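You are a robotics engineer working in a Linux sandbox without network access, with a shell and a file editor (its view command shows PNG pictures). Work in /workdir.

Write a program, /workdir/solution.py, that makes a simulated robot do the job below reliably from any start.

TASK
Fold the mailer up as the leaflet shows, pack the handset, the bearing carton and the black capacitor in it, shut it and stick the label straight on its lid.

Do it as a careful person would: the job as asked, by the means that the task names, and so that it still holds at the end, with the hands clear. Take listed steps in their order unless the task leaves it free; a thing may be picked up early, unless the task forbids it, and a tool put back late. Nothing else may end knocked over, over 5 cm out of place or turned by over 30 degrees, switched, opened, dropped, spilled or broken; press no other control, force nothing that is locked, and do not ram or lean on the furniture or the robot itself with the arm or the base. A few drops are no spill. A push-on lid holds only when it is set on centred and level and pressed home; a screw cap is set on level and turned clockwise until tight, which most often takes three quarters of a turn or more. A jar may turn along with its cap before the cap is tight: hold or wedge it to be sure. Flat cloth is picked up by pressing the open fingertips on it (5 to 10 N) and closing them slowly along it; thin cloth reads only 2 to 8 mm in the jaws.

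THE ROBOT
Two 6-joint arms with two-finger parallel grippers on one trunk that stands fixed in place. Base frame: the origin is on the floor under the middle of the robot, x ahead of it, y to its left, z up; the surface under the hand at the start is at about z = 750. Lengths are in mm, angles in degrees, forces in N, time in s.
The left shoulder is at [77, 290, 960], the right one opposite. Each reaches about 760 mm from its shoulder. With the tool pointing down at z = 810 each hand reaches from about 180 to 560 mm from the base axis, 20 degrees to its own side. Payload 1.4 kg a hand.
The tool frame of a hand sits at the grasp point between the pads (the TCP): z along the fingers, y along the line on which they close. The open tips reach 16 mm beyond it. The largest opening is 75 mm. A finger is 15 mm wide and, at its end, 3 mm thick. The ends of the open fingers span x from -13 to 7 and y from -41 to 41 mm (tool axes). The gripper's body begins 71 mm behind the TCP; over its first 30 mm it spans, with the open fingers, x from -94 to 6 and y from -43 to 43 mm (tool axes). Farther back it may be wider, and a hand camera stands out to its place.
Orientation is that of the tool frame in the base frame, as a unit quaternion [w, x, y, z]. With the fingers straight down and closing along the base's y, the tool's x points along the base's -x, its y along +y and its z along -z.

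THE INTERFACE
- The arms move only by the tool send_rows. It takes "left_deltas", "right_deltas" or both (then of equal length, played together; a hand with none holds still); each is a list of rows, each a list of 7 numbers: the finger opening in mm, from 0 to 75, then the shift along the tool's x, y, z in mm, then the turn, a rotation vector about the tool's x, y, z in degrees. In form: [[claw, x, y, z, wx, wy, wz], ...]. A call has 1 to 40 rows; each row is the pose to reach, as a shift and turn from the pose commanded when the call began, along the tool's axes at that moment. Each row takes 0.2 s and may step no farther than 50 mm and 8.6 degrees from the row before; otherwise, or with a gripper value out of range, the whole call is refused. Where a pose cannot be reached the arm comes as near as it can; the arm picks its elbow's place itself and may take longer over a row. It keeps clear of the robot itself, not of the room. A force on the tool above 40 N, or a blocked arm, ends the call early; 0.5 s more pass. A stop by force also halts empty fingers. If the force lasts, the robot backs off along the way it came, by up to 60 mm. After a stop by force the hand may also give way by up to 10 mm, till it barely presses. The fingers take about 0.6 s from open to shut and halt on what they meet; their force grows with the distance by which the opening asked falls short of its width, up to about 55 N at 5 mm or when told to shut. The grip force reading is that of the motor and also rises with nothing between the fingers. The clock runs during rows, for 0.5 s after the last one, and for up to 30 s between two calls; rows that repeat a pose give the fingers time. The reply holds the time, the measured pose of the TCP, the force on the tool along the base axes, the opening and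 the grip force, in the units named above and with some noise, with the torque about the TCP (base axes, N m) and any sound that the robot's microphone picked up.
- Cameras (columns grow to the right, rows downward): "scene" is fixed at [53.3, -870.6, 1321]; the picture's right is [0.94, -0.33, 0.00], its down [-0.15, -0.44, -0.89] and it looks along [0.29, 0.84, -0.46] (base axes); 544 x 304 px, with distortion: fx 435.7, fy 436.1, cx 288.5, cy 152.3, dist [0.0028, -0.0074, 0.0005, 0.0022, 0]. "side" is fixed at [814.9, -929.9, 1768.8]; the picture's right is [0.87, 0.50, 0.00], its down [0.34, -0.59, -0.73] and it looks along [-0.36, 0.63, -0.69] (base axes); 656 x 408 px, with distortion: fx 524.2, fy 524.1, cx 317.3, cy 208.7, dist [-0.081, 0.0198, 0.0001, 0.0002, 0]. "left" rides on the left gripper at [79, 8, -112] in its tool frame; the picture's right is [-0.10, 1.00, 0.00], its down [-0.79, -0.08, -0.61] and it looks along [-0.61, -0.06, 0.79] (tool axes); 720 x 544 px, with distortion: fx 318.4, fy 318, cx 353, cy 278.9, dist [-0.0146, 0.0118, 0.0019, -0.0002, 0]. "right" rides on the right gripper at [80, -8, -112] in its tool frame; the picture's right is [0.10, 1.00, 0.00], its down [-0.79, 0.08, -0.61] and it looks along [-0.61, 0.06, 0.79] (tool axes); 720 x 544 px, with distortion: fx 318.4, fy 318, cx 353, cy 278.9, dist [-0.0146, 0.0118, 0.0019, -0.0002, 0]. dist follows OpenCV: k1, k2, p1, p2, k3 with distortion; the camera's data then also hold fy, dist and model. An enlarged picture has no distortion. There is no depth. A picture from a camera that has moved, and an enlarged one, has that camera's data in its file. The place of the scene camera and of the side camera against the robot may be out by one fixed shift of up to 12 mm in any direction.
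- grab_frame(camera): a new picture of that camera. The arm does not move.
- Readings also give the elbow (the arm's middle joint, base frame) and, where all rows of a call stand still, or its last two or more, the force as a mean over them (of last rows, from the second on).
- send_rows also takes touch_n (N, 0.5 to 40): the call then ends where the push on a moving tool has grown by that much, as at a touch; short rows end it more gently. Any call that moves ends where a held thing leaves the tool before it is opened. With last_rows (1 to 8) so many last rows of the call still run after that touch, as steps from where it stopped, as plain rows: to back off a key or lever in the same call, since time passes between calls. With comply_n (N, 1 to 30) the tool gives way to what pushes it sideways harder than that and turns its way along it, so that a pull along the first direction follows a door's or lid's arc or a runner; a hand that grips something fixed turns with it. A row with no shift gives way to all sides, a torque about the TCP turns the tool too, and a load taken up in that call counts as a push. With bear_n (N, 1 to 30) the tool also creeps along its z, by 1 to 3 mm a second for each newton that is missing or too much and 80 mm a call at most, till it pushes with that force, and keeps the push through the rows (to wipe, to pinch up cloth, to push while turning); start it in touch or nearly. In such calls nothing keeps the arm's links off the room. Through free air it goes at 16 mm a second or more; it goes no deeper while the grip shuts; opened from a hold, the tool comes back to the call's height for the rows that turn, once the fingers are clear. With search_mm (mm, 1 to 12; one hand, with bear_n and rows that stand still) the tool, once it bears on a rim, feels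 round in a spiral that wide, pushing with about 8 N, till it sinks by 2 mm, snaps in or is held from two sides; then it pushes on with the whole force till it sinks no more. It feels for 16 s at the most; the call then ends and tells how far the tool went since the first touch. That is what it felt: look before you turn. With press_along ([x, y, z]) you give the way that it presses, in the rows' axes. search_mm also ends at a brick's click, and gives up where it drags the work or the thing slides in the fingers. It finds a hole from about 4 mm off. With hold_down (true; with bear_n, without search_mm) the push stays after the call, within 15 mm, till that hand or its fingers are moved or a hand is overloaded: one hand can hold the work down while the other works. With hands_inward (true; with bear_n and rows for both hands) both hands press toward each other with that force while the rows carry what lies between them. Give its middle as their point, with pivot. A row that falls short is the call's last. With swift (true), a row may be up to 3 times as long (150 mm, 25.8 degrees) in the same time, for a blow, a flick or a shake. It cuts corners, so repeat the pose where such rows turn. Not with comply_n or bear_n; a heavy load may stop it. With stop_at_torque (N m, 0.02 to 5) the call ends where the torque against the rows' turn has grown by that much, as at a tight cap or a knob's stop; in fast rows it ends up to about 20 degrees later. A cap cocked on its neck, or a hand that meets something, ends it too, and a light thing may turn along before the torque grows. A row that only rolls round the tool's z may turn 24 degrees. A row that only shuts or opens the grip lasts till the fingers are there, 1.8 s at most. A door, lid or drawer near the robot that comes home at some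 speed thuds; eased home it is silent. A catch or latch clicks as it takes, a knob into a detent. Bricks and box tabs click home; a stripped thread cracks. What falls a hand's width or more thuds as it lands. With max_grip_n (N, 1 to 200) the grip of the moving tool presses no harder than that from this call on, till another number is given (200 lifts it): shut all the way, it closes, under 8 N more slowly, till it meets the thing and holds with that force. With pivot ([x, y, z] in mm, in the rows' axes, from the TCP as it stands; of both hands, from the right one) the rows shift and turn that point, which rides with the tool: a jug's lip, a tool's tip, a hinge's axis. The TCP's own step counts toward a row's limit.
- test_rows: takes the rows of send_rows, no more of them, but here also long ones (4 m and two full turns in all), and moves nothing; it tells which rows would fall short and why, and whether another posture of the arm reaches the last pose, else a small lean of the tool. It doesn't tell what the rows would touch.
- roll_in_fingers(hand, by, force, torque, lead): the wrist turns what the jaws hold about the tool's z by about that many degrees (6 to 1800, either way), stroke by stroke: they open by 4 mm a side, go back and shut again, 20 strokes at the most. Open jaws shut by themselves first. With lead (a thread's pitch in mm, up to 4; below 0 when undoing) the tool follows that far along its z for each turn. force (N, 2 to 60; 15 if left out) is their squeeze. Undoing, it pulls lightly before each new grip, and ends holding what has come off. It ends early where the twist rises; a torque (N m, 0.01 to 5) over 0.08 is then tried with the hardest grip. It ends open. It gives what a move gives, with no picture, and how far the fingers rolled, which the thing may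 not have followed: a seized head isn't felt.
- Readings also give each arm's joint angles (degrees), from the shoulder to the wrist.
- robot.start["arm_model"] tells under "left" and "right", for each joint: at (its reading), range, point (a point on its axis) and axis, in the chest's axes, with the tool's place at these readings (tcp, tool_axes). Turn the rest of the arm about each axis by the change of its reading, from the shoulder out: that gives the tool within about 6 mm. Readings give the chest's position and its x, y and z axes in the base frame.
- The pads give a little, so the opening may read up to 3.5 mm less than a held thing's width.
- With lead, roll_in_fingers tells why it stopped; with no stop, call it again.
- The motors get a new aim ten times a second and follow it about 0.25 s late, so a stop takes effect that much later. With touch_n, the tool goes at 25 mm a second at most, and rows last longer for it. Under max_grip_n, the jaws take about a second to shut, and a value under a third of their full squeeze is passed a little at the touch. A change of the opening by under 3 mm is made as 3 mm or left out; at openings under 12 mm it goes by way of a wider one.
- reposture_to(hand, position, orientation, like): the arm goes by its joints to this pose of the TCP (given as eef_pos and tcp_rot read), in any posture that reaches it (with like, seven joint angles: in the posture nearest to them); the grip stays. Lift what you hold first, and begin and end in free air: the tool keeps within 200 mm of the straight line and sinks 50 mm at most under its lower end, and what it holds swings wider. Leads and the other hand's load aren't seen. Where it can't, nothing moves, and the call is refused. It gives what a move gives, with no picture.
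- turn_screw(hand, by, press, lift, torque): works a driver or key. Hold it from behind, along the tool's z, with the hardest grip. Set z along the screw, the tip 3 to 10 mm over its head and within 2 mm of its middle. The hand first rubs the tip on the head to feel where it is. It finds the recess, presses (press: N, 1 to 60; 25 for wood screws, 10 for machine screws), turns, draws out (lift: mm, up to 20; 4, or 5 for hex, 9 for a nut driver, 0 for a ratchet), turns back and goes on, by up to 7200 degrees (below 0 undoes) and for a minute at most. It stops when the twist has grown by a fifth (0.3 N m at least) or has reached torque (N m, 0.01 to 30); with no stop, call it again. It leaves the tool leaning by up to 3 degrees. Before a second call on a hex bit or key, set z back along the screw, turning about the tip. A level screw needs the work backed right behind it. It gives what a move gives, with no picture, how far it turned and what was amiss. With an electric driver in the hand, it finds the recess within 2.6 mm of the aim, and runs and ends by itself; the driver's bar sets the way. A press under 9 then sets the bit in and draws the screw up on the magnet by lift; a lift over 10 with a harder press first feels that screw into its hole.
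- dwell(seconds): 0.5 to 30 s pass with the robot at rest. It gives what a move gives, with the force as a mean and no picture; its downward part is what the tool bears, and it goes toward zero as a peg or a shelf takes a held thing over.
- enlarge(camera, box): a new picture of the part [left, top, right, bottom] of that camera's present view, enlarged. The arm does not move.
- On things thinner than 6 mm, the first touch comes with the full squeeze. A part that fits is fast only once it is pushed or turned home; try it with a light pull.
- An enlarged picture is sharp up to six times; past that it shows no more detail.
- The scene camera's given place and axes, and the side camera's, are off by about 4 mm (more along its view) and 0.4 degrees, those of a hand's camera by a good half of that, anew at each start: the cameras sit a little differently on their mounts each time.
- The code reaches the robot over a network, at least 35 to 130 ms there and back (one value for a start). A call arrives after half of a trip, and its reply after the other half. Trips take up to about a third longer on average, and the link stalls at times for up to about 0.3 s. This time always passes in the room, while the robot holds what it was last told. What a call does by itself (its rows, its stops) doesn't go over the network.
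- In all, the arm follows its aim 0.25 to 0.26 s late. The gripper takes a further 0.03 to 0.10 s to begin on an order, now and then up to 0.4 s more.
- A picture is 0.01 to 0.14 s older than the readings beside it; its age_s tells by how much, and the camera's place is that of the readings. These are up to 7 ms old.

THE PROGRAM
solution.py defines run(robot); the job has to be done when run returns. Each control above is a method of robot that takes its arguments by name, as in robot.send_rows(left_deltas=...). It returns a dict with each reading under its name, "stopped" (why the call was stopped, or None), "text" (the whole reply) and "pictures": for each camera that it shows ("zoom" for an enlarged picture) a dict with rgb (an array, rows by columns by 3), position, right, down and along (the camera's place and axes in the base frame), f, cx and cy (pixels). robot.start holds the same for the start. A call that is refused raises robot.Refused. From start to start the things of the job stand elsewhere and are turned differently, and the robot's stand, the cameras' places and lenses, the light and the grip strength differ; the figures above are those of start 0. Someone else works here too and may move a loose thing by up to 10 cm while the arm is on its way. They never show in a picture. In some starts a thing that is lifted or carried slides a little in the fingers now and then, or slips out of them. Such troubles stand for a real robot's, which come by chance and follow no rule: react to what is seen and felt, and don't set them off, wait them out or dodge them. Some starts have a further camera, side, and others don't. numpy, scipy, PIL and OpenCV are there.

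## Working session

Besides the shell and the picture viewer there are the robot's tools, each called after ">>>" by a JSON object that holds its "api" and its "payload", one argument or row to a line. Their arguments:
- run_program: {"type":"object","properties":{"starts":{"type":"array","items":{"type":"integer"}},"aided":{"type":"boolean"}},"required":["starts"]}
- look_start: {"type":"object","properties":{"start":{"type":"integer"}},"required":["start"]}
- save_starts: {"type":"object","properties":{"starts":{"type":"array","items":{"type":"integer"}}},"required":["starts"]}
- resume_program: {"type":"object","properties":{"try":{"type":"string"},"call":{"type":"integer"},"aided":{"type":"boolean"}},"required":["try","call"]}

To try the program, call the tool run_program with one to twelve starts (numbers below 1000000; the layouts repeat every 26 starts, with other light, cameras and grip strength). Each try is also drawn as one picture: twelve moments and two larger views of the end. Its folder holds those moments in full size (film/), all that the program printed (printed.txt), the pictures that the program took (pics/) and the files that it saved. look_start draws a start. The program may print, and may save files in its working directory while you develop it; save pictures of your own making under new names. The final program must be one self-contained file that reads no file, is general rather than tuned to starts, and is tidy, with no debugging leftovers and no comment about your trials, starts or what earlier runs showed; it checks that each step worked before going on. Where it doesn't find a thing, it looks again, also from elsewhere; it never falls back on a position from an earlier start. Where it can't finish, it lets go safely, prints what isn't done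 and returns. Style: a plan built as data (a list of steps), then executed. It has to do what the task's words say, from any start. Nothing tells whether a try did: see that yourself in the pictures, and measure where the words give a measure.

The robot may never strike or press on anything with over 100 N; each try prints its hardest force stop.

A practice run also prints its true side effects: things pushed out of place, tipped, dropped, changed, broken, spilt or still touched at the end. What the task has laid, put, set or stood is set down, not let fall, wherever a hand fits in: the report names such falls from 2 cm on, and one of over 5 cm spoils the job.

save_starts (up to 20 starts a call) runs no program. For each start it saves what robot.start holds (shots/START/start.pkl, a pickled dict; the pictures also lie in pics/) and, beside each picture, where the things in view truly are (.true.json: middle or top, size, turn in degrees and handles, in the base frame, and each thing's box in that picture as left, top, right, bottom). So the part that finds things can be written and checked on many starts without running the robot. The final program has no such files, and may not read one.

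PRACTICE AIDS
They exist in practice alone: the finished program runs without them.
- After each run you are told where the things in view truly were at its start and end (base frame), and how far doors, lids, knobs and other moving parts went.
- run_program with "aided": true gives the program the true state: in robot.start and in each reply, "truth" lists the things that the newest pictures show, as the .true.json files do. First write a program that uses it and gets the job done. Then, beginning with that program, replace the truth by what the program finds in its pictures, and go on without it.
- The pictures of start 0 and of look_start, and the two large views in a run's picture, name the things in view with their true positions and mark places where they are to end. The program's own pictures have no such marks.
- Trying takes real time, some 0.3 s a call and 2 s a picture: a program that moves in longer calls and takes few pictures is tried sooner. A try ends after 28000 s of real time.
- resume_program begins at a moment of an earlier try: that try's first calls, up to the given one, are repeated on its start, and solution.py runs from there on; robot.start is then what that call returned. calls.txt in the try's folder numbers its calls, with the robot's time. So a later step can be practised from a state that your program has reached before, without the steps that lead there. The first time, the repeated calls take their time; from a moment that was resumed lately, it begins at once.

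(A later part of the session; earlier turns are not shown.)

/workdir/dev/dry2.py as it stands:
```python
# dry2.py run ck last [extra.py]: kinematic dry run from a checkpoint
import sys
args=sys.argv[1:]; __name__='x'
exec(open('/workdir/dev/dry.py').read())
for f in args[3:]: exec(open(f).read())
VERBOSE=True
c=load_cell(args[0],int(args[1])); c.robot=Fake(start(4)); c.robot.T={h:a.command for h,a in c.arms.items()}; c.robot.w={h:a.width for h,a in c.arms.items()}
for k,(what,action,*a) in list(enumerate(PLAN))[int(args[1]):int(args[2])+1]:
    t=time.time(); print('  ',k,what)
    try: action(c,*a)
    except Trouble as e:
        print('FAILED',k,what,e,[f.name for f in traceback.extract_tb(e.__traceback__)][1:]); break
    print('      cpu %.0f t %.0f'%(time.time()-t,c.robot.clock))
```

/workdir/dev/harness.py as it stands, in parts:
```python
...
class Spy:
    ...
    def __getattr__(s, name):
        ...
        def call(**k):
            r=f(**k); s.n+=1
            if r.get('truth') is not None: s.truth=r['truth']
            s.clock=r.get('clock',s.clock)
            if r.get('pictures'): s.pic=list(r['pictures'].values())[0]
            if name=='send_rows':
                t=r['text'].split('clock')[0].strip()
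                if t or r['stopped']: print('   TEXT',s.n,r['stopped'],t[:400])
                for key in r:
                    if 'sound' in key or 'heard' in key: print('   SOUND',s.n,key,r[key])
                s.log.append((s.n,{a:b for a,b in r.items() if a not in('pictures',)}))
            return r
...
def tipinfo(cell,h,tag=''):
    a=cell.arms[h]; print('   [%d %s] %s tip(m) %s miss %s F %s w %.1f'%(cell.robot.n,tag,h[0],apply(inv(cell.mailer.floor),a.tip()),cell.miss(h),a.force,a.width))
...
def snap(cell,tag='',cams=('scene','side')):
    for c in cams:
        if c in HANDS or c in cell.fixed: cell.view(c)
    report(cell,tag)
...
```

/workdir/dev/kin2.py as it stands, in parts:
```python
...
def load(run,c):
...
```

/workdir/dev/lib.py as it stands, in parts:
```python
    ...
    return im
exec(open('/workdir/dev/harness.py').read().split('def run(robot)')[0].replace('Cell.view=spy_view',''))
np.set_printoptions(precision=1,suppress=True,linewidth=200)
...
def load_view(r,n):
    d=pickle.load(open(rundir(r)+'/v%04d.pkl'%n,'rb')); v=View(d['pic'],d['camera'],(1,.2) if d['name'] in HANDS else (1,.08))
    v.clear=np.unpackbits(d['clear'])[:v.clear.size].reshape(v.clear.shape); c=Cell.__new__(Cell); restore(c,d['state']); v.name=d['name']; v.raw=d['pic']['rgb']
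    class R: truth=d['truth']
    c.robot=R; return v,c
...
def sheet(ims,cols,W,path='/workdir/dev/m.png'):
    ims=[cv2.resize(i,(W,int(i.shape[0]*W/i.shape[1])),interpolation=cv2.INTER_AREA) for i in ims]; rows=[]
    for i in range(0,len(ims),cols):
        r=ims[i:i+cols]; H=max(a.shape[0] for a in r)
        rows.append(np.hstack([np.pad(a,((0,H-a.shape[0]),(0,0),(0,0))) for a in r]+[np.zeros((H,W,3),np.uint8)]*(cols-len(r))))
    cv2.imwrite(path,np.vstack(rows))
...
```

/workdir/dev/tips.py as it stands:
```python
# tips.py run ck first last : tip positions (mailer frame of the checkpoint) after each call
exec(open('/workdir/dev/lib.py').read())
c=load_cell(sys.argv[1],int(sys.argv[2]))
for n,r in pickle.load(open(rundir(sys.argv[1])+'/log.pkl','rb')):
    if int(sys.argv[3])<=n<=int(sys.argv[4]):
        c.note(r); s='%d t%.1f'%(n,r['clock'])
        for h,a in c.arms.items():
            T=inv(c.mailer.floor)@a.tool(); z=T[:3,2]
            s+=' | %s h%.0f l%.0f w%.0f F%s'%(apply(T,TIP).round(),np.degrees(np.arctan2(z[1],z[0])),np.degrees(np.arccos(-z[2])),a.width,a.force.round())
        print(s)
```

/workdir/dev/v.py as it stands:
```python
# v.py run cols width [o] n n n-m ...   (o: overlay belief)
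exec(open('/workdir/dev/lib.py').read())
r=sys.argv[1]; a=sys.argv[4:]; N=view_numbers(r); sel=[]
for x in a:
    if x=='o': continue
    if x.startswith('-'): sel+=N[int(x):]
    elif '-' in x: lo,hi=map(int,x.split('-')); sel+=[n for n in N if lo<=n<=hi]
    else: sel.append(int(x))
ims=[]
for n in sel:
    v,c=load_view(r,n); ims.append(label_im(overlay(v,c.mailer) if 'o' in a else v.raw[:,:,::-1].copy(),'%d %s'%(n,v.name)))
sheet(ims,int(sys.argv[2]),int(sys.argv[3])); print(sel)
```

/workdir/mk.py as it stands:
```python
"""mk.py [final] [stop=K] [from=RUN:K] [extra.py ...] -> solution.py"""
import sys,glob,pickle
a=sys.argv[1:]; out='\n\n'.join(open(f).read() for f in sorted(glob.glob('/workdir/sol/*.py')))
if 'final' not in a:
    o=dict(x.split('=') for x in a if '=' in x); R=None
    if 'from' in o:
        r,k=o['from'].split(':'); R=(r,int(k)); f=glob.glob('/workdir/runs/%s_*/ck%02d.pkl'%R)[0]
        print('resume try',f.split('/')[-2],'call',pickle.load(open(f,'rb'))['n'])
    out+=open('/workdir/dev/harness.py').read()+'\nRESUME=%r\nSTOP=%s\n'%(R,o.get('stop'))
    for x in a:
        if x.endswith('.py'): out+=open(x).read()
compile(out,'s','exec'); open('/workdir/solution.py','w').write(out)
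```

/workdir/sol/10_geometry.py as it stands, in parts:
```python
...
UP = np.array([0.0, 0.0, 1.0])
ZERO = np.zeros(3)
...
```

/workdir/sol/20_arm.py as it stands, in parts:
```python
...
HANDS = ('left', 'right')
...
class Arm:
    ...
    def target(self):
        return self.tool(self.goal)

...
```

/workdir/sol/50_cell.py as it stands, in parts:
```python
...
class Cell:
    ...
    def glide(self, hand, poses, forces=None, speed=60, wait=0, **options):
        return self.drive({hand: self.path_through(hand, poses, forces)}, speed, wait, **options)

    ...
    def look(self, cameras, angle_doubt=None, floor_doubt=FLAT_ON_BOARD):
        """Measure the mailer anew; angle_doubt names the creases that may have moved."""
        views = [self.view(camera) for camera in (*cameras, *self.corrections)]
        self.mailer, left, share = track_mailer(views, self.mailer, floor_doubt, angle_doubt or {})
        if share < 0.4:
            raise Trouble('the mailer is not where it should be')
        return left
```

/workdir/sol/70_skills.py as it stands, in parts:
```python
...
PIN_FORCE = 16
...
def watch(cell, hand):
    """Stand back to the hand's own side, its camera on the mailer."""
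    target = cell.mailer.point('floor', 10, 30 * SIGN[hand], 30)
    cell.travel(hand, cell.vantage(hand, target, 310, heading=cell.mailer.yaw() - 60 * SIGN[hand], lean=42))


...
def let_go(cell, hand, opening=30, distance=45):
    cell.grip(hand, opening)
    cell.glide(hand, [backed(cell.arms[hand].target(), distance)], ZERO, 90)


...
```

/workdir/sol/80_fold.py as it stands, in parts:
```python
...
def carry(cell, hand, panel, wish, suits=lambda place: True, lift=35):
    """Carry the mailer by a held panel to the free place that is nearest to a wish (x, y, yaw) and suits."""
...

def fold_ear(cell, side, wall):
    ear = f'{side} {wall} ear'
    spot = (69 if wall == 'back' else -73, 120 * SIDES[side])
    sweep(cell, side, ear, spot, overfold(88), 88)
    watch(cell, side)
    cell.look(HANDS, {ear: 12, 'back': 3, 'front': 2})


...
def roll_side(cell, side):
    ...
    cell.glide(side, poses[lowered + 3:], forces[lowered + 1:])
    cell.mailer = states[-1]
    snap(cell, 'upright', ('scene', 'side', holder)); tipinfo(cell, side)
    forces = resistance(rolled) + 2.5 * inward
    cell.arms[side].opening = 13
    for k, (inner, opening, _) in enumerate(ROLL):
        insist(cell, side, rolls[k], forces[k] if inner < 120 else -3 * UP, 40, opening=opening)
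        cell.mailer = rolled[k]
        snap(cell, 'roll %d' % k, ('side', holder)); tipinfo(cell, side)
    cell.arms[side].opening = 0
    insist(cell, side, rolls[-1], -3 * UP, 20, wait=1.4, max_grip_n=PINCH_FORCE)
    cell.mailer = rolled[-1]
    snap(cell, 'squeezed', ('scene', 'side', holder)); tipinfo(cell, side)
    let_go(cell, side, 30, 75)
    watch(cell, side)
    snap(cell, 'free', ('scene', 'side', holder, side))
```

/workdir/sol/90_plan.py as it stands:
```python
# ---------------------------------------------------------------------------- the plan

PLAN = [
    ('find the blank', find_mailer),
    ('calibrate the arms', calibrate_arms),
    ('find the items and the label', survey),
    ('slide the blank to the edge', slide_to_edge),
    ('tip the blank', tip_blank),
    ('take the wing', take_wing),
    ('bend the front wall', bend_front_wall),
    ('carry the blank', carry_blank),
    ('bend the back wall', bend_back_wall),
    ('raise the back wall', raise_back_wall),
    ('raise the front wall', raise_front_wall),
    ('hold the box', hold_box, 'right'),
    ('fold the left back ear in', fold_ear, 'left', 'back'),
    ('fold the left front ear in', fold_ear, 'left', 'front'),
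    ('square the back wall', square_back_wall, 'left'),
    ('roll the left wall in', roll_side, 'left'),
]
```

View /workdir/dev/m.png

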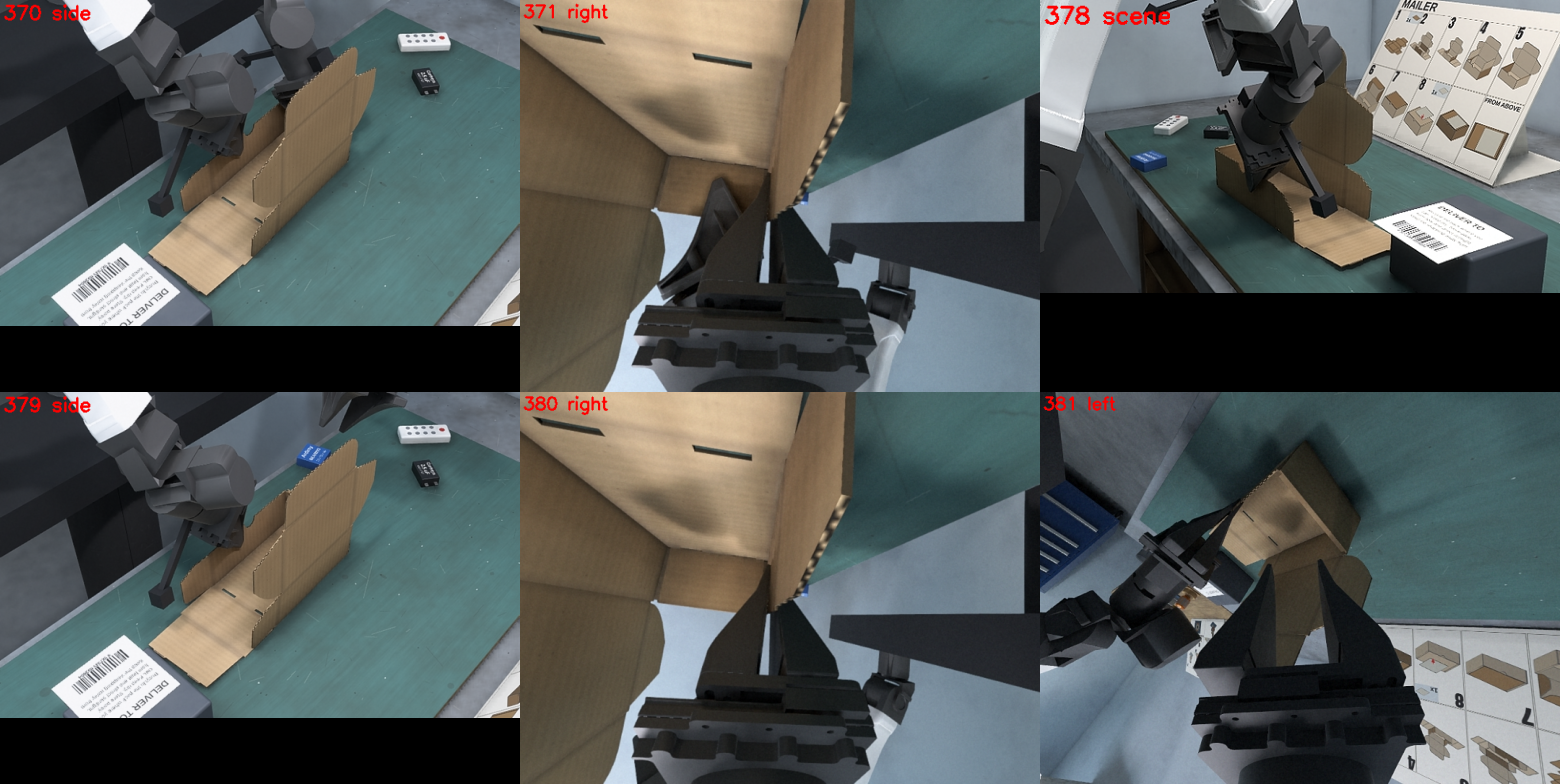

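```bash
cd /workdir && python3 - <<'E'
import pickle
L=pickle.load(open('/workdir/runs/038_start4/log.pkl','rb'))
for n,r in L:
    t=r['text']
    extra=[l for l in t.split('\n') if not any(l.startswith(k) for k in ('clock','left_','right_','chest','left joints','right joints'))]
    if extra: print(n,extra)
print(L[-4][1].keys())
print(L[-4][1]['text'])
E
grep -i -n "click" runs/038_start4/calls.txt | head; tail -25 runs/038_start4/calls.txt | cut -c1-200
```

```text
373 ["left hand out of reach, approached as far as the arm can: row 1 (row 1: the arm can't take that pose from this posture; short by 0.0 mm and 3.0 degrees)"]
dict_keys(['stopped', 'text', 'clock', 'left_eef_pos', 'left_tcp_rot', 'left_ft_force', 'left_mean force', 'left_ft_torque', 'left_gripper_width', 'left_grip_force', 'left_joint angles', 'left_elbow', 'right_eef_pos', 'right_tcp_rot', 'right_ft_force', 'right_mean force', 'right_ft_torque', 'right_gripper_width', 'right_grip_force', 'right_joint angles', 'right_elbow', "left joints allow a turn about the tool's z of", 'chest position', 'chest axes', 'truth'])
clock: 376.7
left_eef_pos: [430.8, 67.9, 803.3]
left_tcp_rot: [0.323, -0.054, 0.945, -0.009]
left_ft_force: [-1.4, -1.0, 7.7]
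left_mean force: [-1.88, -1.04, 7.81]
left_ft_torque: [0.26, 0.23, 0.01]
left_gripper_width: 6.0
left_grip_force: 22.2
left_joint angles: [37.1, 29.8, 0.0, 114.6, 4.4, 112.5, 37.2]
left_elbow: [180.2, 209.0, 1189.2]
right_eef_pos: [388.3, -44.4, 806.6]
right_tcp_rot: [-0.272, 0.66, -0.642, -0.28]
right_ft_force: [-1.3, -3.6, 17.4]
right_mean force: [-2.48, -4.72, 17.87]
right_ft_torque: [0.04, 0.06, 0.04]
right_gripper_width: 1.7
right_grip_force: 23.8
right_joint angles: [26.8, 30.0, 0.0, 115.2, 11.2, 49.4, -56.1]
right_elbow: [196.0, -232.0, 1189.0]
left joints allow a turn about the tool's z of: [160.0, -80.0]
chest position: [-0.5, -0.1, 960.0]
chest axes: [[1.0, 0.0, 0.0004], [0.0, 1.0, 0.0001], [-0.0004, -0.0001, 1.0]]
357 370.2 s enlarge
358 370.4 s grab_frame
359 370.6 s test_rows
360 371.6 s send_rows
361 371.8 s enlarge
362 371.9 s grab_frame
363 372.1 s test_rows
364 373.1 s send_rows
365 373.3 s enlarge
366 373.5 s grab_frame
367 373.7 s test_rows
368 376.7 s send_rows
369 376.8 s enlarge
370 377.0 s enlarge
371 377.1 s grab_frame
372 377.3 s test_rows
373 378.8 s send_rows
374 378.9 s test_rows
375 380.7 s send_rows
376 381.0 s test_rows
377 383.8 s send_rows
378 384.0 s enlarge
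379 384.1 s enlarge
380 384.3 s grab_frame
381 384.5 s grab_frame
```

```bash
cd /workdir && grep -rhi "sound\|thud\|click\|microph\|heard" runs/*/printed.txt runs/*/calls.txt | head; ls runs/038_start4 | head -30; python3 - <<'E'
exec(open('/workdir/dev/lib.py').read())
v,c=load_view('038',380); a=v.raw[120:330,150:420,::-1]
v2,c=load_view('038',381); b=v2.raw[40:250,230:500,::-1]
v3,c=load_view('038',366); d=v3.raw[120:330,150:420,::-1]
sheet([cv2.resize(x,None,fx=3,fy=3,interpolation=cv2.INTER_CUBIC) for x in (d,a,b)],3,640)
for t in c.robot.truth: print({k:v for k,v in t.items() if k not in('box',)})
E
```

```text
   SOUND 212 heard thud
calls.txt
ck15.pkl
ck16.pkl
film
film.png
log.pkl
pics
printed.txt
solution.py
v0308.pkl
v0309.pkl
v0314.pkl
v0315.pkl
v0316.pkl
v0317.pkl
v0325.pkl
v0326.pkl
v0327.pkl
v0328.pkl
v0340.pkl
v0341.pkl
v0342.pkl
v0345.pkl
v0346.pkl
v0349.pkl
v0350.pkl
v0353.pkl
v0354.pkl
v0357.pkl
v0358.pkl
{'name': 'mailer', 'centre': [448.0, -7.0, 763.0], 'size': [171.0, 112.0, 2.0], 'yaw': -86.0, 'tilt': 0, 'foot_top_z': [762.0, 764.0]}
{'name': 'handset', 'centre': [420.0, 396.0, 770.0], 'size': [36.0, 88.0, 17.0], 'yaw': -44.0, 'tilt': 0, 'foot_top_z': [762.0, 779.0]}
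{'name': 'mailer inside', 'top': [452.0, -7.0, 764.0], 'size': [132.0, 86.0], 'yaw': -86.0}
{'name': 'bearing carton', 'centre': [320.0, 214.0, 770.0], 'size': [44.0, 44.0, 17.0], 'yaw': 106.0, 'tilt': 0, 'foot_top_z': [762.0, 779.0]}
{'name': 'black capacitor', 'centre': [486.0, 304.0, 771.0], 'size': [55.0, 30.0, 18.0], 'yaw': -36.0, 'tilt': 0, 'foot_top_z': [762.0, 780.0]}
{'name': 'label', 'centre': [477.0, -310.0, 837.0], 'size': [100.0, 100.0, 0.0], 'yaw': -90.0, 'tilt': 0, 'foot_top_z': [836.0, 838.0]}
{'name': 'mailer left inner wall', 'centre': [443.0, 64.0, 796.0], 'handles': [[443.0, 56.0, 774.0]], 'moves': 'turns', 'axis': [1.0, 0.08, 0.0], 'pivot': [442.0, 75.0, 824.0], 'now': 60.5, 'shut_open': [90.0, 0.0]}
{'name': 'mailer left outer wall', 'centre': [441.0, 79.0, 794.0], 'moves': 'turns', 'axis': [1.0, 0.08, 0.0], 'pivot': [441.0, 79.0, 763.0], 'now': 89.3, 'shut_open': [90.0, 0.0]}
{'name': 'mailer left front ear', 'centre': [409.0, 74.0, 794.0], 'handles': [[428.0, 76.0, 791.0]], 'moves': 'turns', 'axis': [0.05, 0.0, -1.0], 'pivot': [384.0, 72.0, 794.0], 'now': 89.4, 'shut_open': [90.0, 0.0]}
{'name': 'mailer left wall top', 'centre': [442.0, 77.0, 825.0], 'moves': 'turns', 'axis': [1.0, 0.08, 0.0], 'pivot': [441.0, 79.0, 825.0], 'now': 100.2, 'shut_open': [90.0, 0.0]}
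{'name': 'mailer front wall', 'centre': [391.0, -11.0, 794.0], 'moves': 'turns', 'axis': [-0.08, 1.0, 0.0], 'pivot': [392.0, -11.0, 763.0], 'now': 87.1, 'shut_open': [90.0, 0.0]}
{'name': 'mailer left back ear', 'centre': [475.0, 79.0, 794.0], 'handles': [[456.0, 78.0, 792.0]], 'moves': 'turns', 'axis': [0.07, 0.01, 1.0], 'pivot': [500.0, 81.0, 794.0], 'now': 89.6, 'shut_open': [90.0, 0.0]}
{'name': 'mailer right front ear', 'centre': [396.0, -119.0, 792.0], 'handles': [[395.0, -138.0, 788.0]], 'moves': 'turns', 'axis': [-0.05, 0.0, 1.0], 'pivot': [397.0, -94.0, 794.0], 'now': -6.9, 'shut_open': [90.0, 0.0]}
{'name': 'mailer back wall', 'centre': [506.0, -3.0, 794.0], 'moves': 'turns', 'axis': [0.08, -1.0, 0.0], 'pivot': [504.0, -3.0, 763.0], 'now': 85.8, 'shut_open': [90.0, 0.0]}
{'name': 'mailer left lid wing', 'centre': [500.0, 98.0, 881.0], 'handles': [[498.0, 121.0, 892.0]], 'moves': 'turns', 'axis': [0.01, 0.0, 1.0], 'pivot': [503.0, 75.0, 879.0], 'now': 1.9, 'shut_open': [90.0, 0.0]}
{'name': 'mailer right outer wall', 'centre': [457.0, -124.0, 763.0], 'moves': 'turns', 'axis': [-1.0, -0.08, 0.0], 'pivot': [454.0, -93.0, 763.0], 'now': 0.6, 'shut_open': [90.0, 0.0]}
```

View /workdir/dev/m.png

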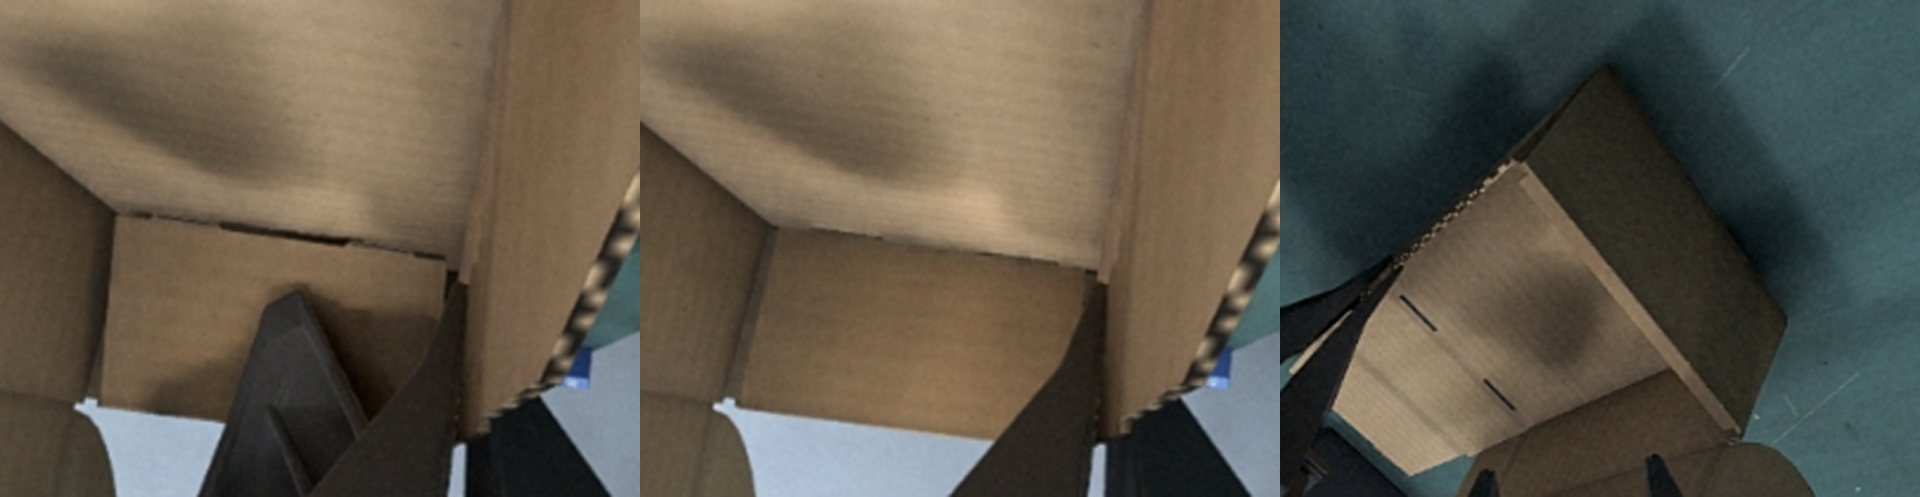

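```bash
cd /workdir && python3 - <<'E'
p='sol/80_fold.py'; s=open(p).read()
s=s.replace('''def fold_ear(cell, side, wall):''','''def release_box(cell, hand):
    cell.glide(hand, [cell.arms[hand].target()], ZERO)
    let_go(cell, hand)
    watch(cell, hand)
    cell.look(HANDS, {'front': 3, 'back': 3, 'lid': 3})


def shift_box(cell):
    """Draw the box away from the label's feeder, so that the right hand gets under its flap."""
    cell.glide('left', [cell.arms['left'].target()], ZERO)
    carry(cell, 'left', 'front', (425, max(0, cell.label[1, 3] + 390), 0), lift=4)
    cell.glide('left', [cell.arms['left'].target()], -PIN_FORCE * UP)
    watch(cell, 'right')
    cell.look(HANDS, {'front': 3, 'back': 3, 'lid': 3})


def fold_ear(cell, side, wall):''')
s=s.replace('''    snap(cell, 'free', ('scene', 'side', holder, side))
''','''    cell.look(HANDS, {f'{side} outer': 3, f'{side} inner': 8, 'back': 2, 'lid': 3})
''')
s=s.replace("""        snap(cell, 'roll %d' % k, ('side', holder)); tipinfo(cell, side)
""","")
open(p,'w').write(s)
p='sol/90_plan.py'; s=open(p).read()
s=s.replace('''    ('roll the left wall in', roll_side, 'left'),
''','''    ('roll the left wall in', roll_side, 'left'),
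    ('let go of the box', release_box, 'right'),
    ('hold the box', hold_box, 'left'),
    ('shift the box', shift_box),
    ('fold the right back ear in', fold_ear, 'right', 'back'),
    ('fold the right front ear in', fold_ear, 'right', 'front'),
    ('roll the right wall in', roll_side, 'right'),
    ('let go of the box', release_box, 'left'),
''')
open(p,'w').write(s)
p='dev/harness.py'; s=open(p).read()
s=s.replace('''                for key in r:
                    if 'sound' in key or 'heard' in key: print('   SOUND',s.n,key,r[key])
''','''                if 'out of reach' in r['text']: print('   REACH',s.n,r['text'][r['text'].index('out of reach')-11:][:200].split('\\n')[0])
''').replace('''            if name=='send_rows':''','''            for key in r:
                if 'sound' in key or 'heard' in key: print('   SOUND',s.n,key,r[key])
            if name=='send_rows':''')
open(p,'w').write(s)
E
python3 dev/dry2.py 038 16 22 2>&1 | cut -c1-260
```

```text
   16 let go of the box
      cpu 0 t 8
   17 hold the box
     l h-84 l25 s-2 r18 m56 | h-84 l25 s-2 r12 m64 | h-84 l25 s-2 r25 m64 | h-84 l36 s-1 r25 m61
      cpu 0 t 16
   18 shift the box
      cpu 0 t 24
   19 fold the right back ear in
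     r h90 l57 s-90 r19 m31 | h90 l57 s-90 r13 m32 | h90 l57 s-90 r15 m32 | h60 l45 s-90 r18 m57 | h30 l45 s-60 r13 m53 | h0 l45 s-30 r6 m56 | h0 l45 s-0 r6 m60 | h30 l45 s0 r6 m57 | h30 l30 s30 r6 m75 | h60 l45 s30 r10 m61 | h60 l45 s30 r11 m65
      cpu 2 t 50
   20 fold the right front ear in
     r h60 l45 s30 r24 m27 | h60 l45 s30 r16 m32 | h60 l45 s30 r18 m33 | h60 l45 s30 r16 m36 | h60 l45 s30 r18 m38 | h60 l45 s30 r18 m41 | h90 l45 s-0 r19 m48 | h90 l45 s-0 r19 m49 | h90 l45 s-0 r17 m49 | h90 l45 s-0 r16 m50 | h90 l45 s-0 r10 m51
      cpu 4 t 68
   21 roll the right wall in
     r h18 l38 s-23 r13 m66 | h18 l38 s-23 r7 m67 | h18 l38 s-23 r8 m66 | h16 l37 s-20 r6 m68 | h9 l36 s-12 r7 m69 | h-0 l36 s0 r6 m64 | h-0 l36 s0 r7 m65
     r h60 l57 s-60 r11 m39 | h60 l57 s-60 r8 m43 | h60 l57 s-60 r18 m43 | h60 l57 s-60 r24 m43 | h60 l57 s-60 r25 m43 | h60 l57 s-60 r28 m44 | h60 l57 s-60 r26 m46 | h60 l57 s-60 r26 m48 | h60 l57 s-60 r28 m51 | h30 l45 s-30 r23 m60
      cpu 2 t 99
   22 let go of the box
      cpu 0 t 106
```

```bash
cd /workdir && python3 mk.py from=038:16
```

```text
resume try 038_start4 call 381
```

>>> {"api": "resume_program", "payload": {
  "try": "038_start4",
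  "call": 381,
  "aided": true
}}

```text
start 4: the program ran to its end; ended at 498 s after 126 calls; force stops 1, the hardest at 40 N; side effects: post box front is still touched; post box right side is still touched; post box right inner is still touched; picture: runs/039_start4/film.png
truly, at the start (base frame, mm): mailer middle [437.0, 10.0, 763.0], turned -90.0 degrees; handset middle [420.0, 396.0, 770.0], turned -44.0 degrees; mailer inside top [441.0, 10.0, 764.0], turned -90.0 degrees; bearing carton middle [320.0, 214.0, 770.0], turned 106.0 degrees; black capacitor middle [486.0, 304.0, 771.0], turned -36.0 degrees; label middle [477.0, -310.0, 837.0], turned -90.0 degrees; mailer right front ear middle [352.0, -98.0, 763.0], turned to -0.0 degrees (shut 90.0, open 0.0); mailer front wall middle [350.0, 10.0, 763.0], turned to 0.0 degrees (shut 90.0, open 0.0); mailer left front ear middle [352.0, 118.0, 763.0], turned to -0.0 degrees (shut 90.0, open 0.0); mailer left inner wall middle [437.0, 193.0, 763.0], turned to -0.0 degrees (shut 90.0, open 0.0); mailer left wall top middle [437.0, 160.0, 763.0], turned to -0.0 degrees (shut 90.0, open 0.0); mailer left outer wall middle [437.0, 127.0, 763.0], turned to 0.0 degrees (shut 90.0, open 0.0); mailer right outer wall middle [437.0, -107.0, 763.0], turned to 0.0 degrees (shut 90.0, open 0.0); mailer right wall top middle [437.0, -140.0, 763.0], turned to -0.0 degrees (shut 90.0, open 0.0); mailer right inner wall middle [437.0, -173.0, 763.0], turned to -0.0 degrees (shut 90.0, open 0.0); mailer left back ear middle [522.0, 118.0, 763.0], turned to 0.0 degrees (shut 90.0, open 0.0)
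truly, at the end (base frame, mm): mailer middle [434.0, 76.0, 763.0], turned -89.0 degrees; handset middle [420.0, 396.0, 770.0], turned -44.0 degrees; mailer inside top [438.0, 77.0, 764.0], turned -89.0 degrees; bearing carton middle [320.0, 214.0, 770.0], turned 106.0 degrees; black capacitor middle [486.0, 304.0, 771.0], turned -36.0 degrees; label middle [477.0, -310.0, 837.0], turned -90.0 degrees; mailer right inner wall middle [435.0, -5.0, 796.0], turned to 107.9 degrees (shut 90.0, open 0.0); mailer right outer wall middle [435.0, -9.0, 794.0], turned to 89.8 degrees (shut 90.0, open 0.0); mailer right front ear middle [403.0, -7.0, 793.0], turned to 89.5 degrees (shut 90.0, open 0.0); mailer right wall top middle [435.0, -7.0, 826.0], turned to 72.3 degrees (shut 90.0, open 0.0); mailer front wall middle [377.0, 76.0, 794.0], turned to 87.9 degrees (shut 90.0, open 0.0); mailer right back ear middle [470.0, -7.0, 795.0], turned to 89.5 degrees (shut 90.0, open 0.0); mailer left front ear middle [401.0, 160.0, 793.0], turned to 89.5 degrees (shut 90.0, open 0.0); mailer left inner wall middle [434.0, 157.0, 795.0], turned to 97.6 degrees (shut 90.0, open 0.0); mailer left wall top middle [434.0, 160.0, 825.0], turned to 81.7 degrees (shut 90.0, open 0.0); mailer left outer wall middle [434.0, 163.0, 794.0], turned to 89.6 degrees (shut 90.0, open 0.0)
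truly, parts that move: mailer right front ear turns from 90 (shut) to 0 (open) degrees: -0 at the start, -7 to 152.6 on the way, 89.5 at the end; mailer front wall turns from 90 (shut) to 0 (open) degrees: 0 at the start, 0 to 89.6 on the way, 87.9 at the end; mailer left front ear turns from 90 (shut) to 0 (open) degrees: -0 at the start, -0 to 90.6 on the way, 89.5 at the end; mailer left inner wall turns from 90 (shut) to 0 (open) degrees: -0 at the start, -0 to 103.6 on the way, 97.6 at the end; mailer left wall top turns from 90 (shut) to 0 (open) degrees: -0 at the start, -0 to 100.2 on the way, 81.7 at the end; mailer left outer wall turns from 90 (shut) to 0 (open) degrees: 0 at the start, 0 to 90.4 on the way, 89.6 at the end; mailer right outer wall turns from 90 (shut) to 0 (open) degrees: 0 at the start, 0 to 90.4 on the way, 89.8 at the end; mailer right wall top turns from 90 (shut) to 0 (open) degrees: -0 at the start, -0 to 90.2 on the way, 72.3 at the end
l 406)
   [418 t414 real 27 cpu 1] M [426.2  64.8 762.4] yaw -0.4 (true [426.8  65.  763. ] -0 tilt 0) front 87/88 back 86/85 lid 2/3 LFE 90/90 LBE 87/90 LO 90/90 LT 90/82 LI 90/98 RFE -7/-7
== 19 fold the right back ear in (call 418)
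   [432 t428 force 0.0 of 1.2] M [426.2  64.8 762.4] yaw -0.4 (true [426.8  65.  763. ] -0 tilt 0) front 87/88 back 86/83 LFE 90/90 LBE 87/? LO 90/90 LT 90/82 LI 90/98 RFE -7/? RBE 150/146
   [432 ] l tip(m) [-58.1  27.9  28.9] miss [1.1 4.9 4.5] F [-1.4  0.1 17.8] w 1.4
   [432 ] r tip(m) [ 35.4 -53.8  15.7] miss [-1.7 -0.5 -1.3] F [-0.5 -0.4  1.3] w 0.0
   [441 t439 real 77 cpu 3] M [426.7  64.5 762.3] yaw -0.4 (true [426.8  65.  763. ] -0 tilt 0) front 87/88 back 84/84 lid 2/3 LFE 90/90 LBE 87/90 LO 90/90 LT 90/82 LI 90/98 RFE -7/-7 RBE 86/?
== 20 fold the right front ear in (call 441)
   [455 t455 force 0.3 of 1.2] M [426.7  64.5 762.3] yaw -0.4 (true [426.8  65.  763. ] -0 tilt 0) front 87/88 back 84/? LFE 90/90 LBE 87/90 LO 90/90 LT 90/82 LI 90/98 RFE 150/152 RBE 86/85
   [455 ] l tip(m) [-58.4  27.7  28.9] miss [0.9 5.4 4.7] F [-1.8  0.3 19.4] w 1.4
   [455 ] r tip(m) [-34.6 -54.2  19. ] miss [ 1.3 -0.7 -0.7] F [ 0.7 -0.4 -0.4] w 0.0
   [464 t465 real 89 cpu 5] M [427.2  63.7 762.3] yaw -0.5 (true [426.8  65.  763. ] -0 tilt 0) front 87/88 back 84/84 lid 2/3 LFE 90/90 LBE 87/90 LO 90/90 LT 90/82 LI 90/98 RFE 91/90 RBE 86/?
== 21 roll the right wall in (call 464)
   [489 t486 upright] M [427.2  63.7 762.3] yaw -0.5 (true [427.8  75.  763. ] 1 tilt 0) front 87/88 back 84/? LFE 90/90 LBE 87/? LO 90/90 LT 90/82 LI 90/98 RFE 91/90 RBE 86/? RO 90/90 RT 21/14 RI 21/12
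   [489 ] r tip(m) [ -4.8 -64.4  92.5] miss [4.7 2.  5.7] F [-1.3 -1.8  1. ] w 0.0
   TEXT 503 stopped in row 6 (left hand): the force on the tool passed its limit at 40 N (the readings are from after the stop); the commanded pose is now the measured one 
FAILED Trouble('stopped in row 6 (left hand): the force on the tool passed its limit at 40 N (the readings are from after the stop); the commanded pose is now the measured one')
  File "solution.py", line 1347, in insist
           ~~~~~~~~~~^^^^^^^^^^^^^^^^^^^^^^^^^^^^^^^^^^^^
    return self.drive({hand: self.path_through(hand, poses, forces)}, speed, wait, **options)
  File "solution.py", line 1006, in drive

   [507 t498 fail] M [427.2  63.7 762.3] yaw -0.5 (true [427.8  74.  763. ] 1 tilt 0) front 87/88 back 84/? LFE 90/90 LBE 87/? LO 90/90 LT 90/82 LI 90/98 RFE 91/90 RBE 86/90 RO 90/90 RT 78/72 RI 78/108
```

```bash
cd /workdir && head -14 runs/039_start4/printed.txt | cut -c1-250; python3 dev/tips.py 039 21 464 504 | cut -c1-200; python3 dev/v.py 039 3 520 -7
```

```text
== 16 let go of the box (call 381)
   [393 t393 real 18 cpu 1] M [439.1  -2.7 762.5] yaw 5.1 (true [438.8  -2.  763. ] 5 tilt 0) front 86/? back 86/? lid 4/4 LFE 90/90 LBE 87/90 LO 90/90 LT 90/81 LI 90/98 RFE -7/-7
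== 17 hold the box (call 393)
   [406 t405 real 21 cpu 1] M [437.9  -3.3 762.4] yaw 5.5 (true [438.8  -2.  763. ] 6 tilt 0) front 87/88 back 86/85 lid 4/3 LFE 90/90 LBE 87/90 LO 90/90 LT 90/81 LI 90/98 RFE -7/-7
== 18 shift the box (call 406)
   [418 t414 real 27 cpu 1] M [426.2  64.8 762.4] yaw -0.4 (true [426.8  65.  763. ] -0 tilt 0) front 87/88 back 86/85 lid 2/3 LFE 90/90 LBE 87/90 LO 90/90 LT 90/82 LI 90/98 RFE -7/-7
== 19 fold the right back ear in (call 418)
   [432 t428 force 0.0 of 1.2] M [426.2  64.8 762.4] yaw -0.4 (true [426.8  65.  763. ] -0 tilt 0) front 87/88 back 86/83 LFE 90/90 LBE 87/? LO 90/90 LT 90/82 LI 90/98 RFE -7/? RBE 150/146
   [432 ] l tip(m) [-58.1  27.9  28.9] miss [1.1 4.9 4.5] F [-1.4  0.1 17.8] w 1.4
   [432 ] r tip(m) [ 35.4 -53.8  15.7] miss [-1.7 -0.5 -1.3] F [-0.5 -0.4  1.3] w 0.0
   [441 t439 real 77 cpu 3] M [426.7  64.5 762.3] yaw -0.4 (true [426.8  65.  763. ] -0 tilt 0) front 87/88 back 84/84 lid 2/3 LFE 90/90 LBE 87/90 LO 90/90 LT 90/82 LI 90/98 RFE -7/-7 RBE 86/?
== 20 fold the right front ear in (call 441)
   [455 t455 force 0.3 of 1.2] M [426.7  64.5 762.3] yaw -0.4 (true [426.8  65.  763. ] -0 tilt 0) front 87/88 back 84/? LFE 90/90 LBE 87/90 LO 90/90 LT 90/82 LI 90/98 RFE 150/152 RBE 86/85
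   [455 ] l tip(m) [-58.4  27.7  28.9] miss [0.9 5.4 4.7] F [-1.8  0.3 19.4] w 1.4
467 t468.7 | [-58.  41.  41.] h-86 l38 w1 F[ 2. -1. -0.] | [ -66. -100.  161.] h30 l30 w0 F[ 0. -1. -2.]
469 t469.7 | [-62.  42.  46.] h-88 l37 w1 F[-2.  0.  0.] | [ -66. -100.  161.] h30 l30 w0 F[ 1. -0. -1.]
471 t470.6 | [-58.  42.  45.] h-88 l36 w1 F[-1.  1.  0.] | [ -66. -100.  161.] h30 l30 w0 F[ 0. -0. -0.]
478 t477.6 | [-58.  42.  45.] h-88 l36 w1 F[-1.  0.  1.] | [ -16. -221.   44.] h60 l57 w0 F[-2.  0.  2.]
480 t479.3 | [-58.  42.  45.] h-88 l36 w1 F[-2.  1.  1.] | [  -1. -192.   29.] h60 l57 w0 F[-0.  1. -2.]
482 t481.1 | [-57.  35.  37.] h-87 l25 w1 F[-2.  3.  3.] | [   1. -173.   60.] h60 l58 w0 F[ 0. -1. -1.]
484 t482.9 | [-59.  36.  29.] h-84 l26 w1 F[ 0.  1. 20.] | [   1. -172.   60.] h60 l58 w0 F[ 0. -1. -1.]
486 t485.8 | [-59.  36.  29.] h-84 l26 w1 F[-1.  2. 20.] | [ -5. -64.  92.] h61 l45 w0 F[-1. -2.  1.]
491 t488.9 | [-59.  36.  29.] h-84 l26 w1 F[-1.  2. 20.] | [ -6. -73.  94.] h23 l38 w52 F[-4. -3.  1.]
493 t490.7 | [-59.  36.  29.] h-84 l26 w1 F[-2.  2. 20.] | [ -6. -63.  77.] h23 l38 w55 F[ 0. -2.  2.]
495 t492.3 | [-59.  36.  29.] h-84 l26 w1 F[-1.  2. 20.] | [ -7. -63.  57.] h21 l38 w55 F[ 1. -1.  2.]
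497 t493.5 | [-59.  36.  29.] h-84 l26 w1 F[-1.  2. 20.] | [ -5. -66.  42.] h17 l36 w48 F[-2. -2.  2.]
499 t494.6 | [-59.  36.  29.] h-84 l26 w1 F[-2.  1. 19.] | [ -3. -67.  33.] h11 l36 w38 F[-2. -2.  1.]
501 t495.8 | [-59.  36.  29.] h-84 l26 w1 F[-1.  2. 19.] | [ -2. -69.  24.] h1 l35 w22 F[-3. -2.  2.]
503 t497.7 | [-57.  36.  31.] h-83 l27 w1 F[-0. -1.  0.] | [ -1. -74.  24.] h3 l36 w6 F[-1.  1.  2.]
[487, 488, 489, 504, 505, 506, 507]
```

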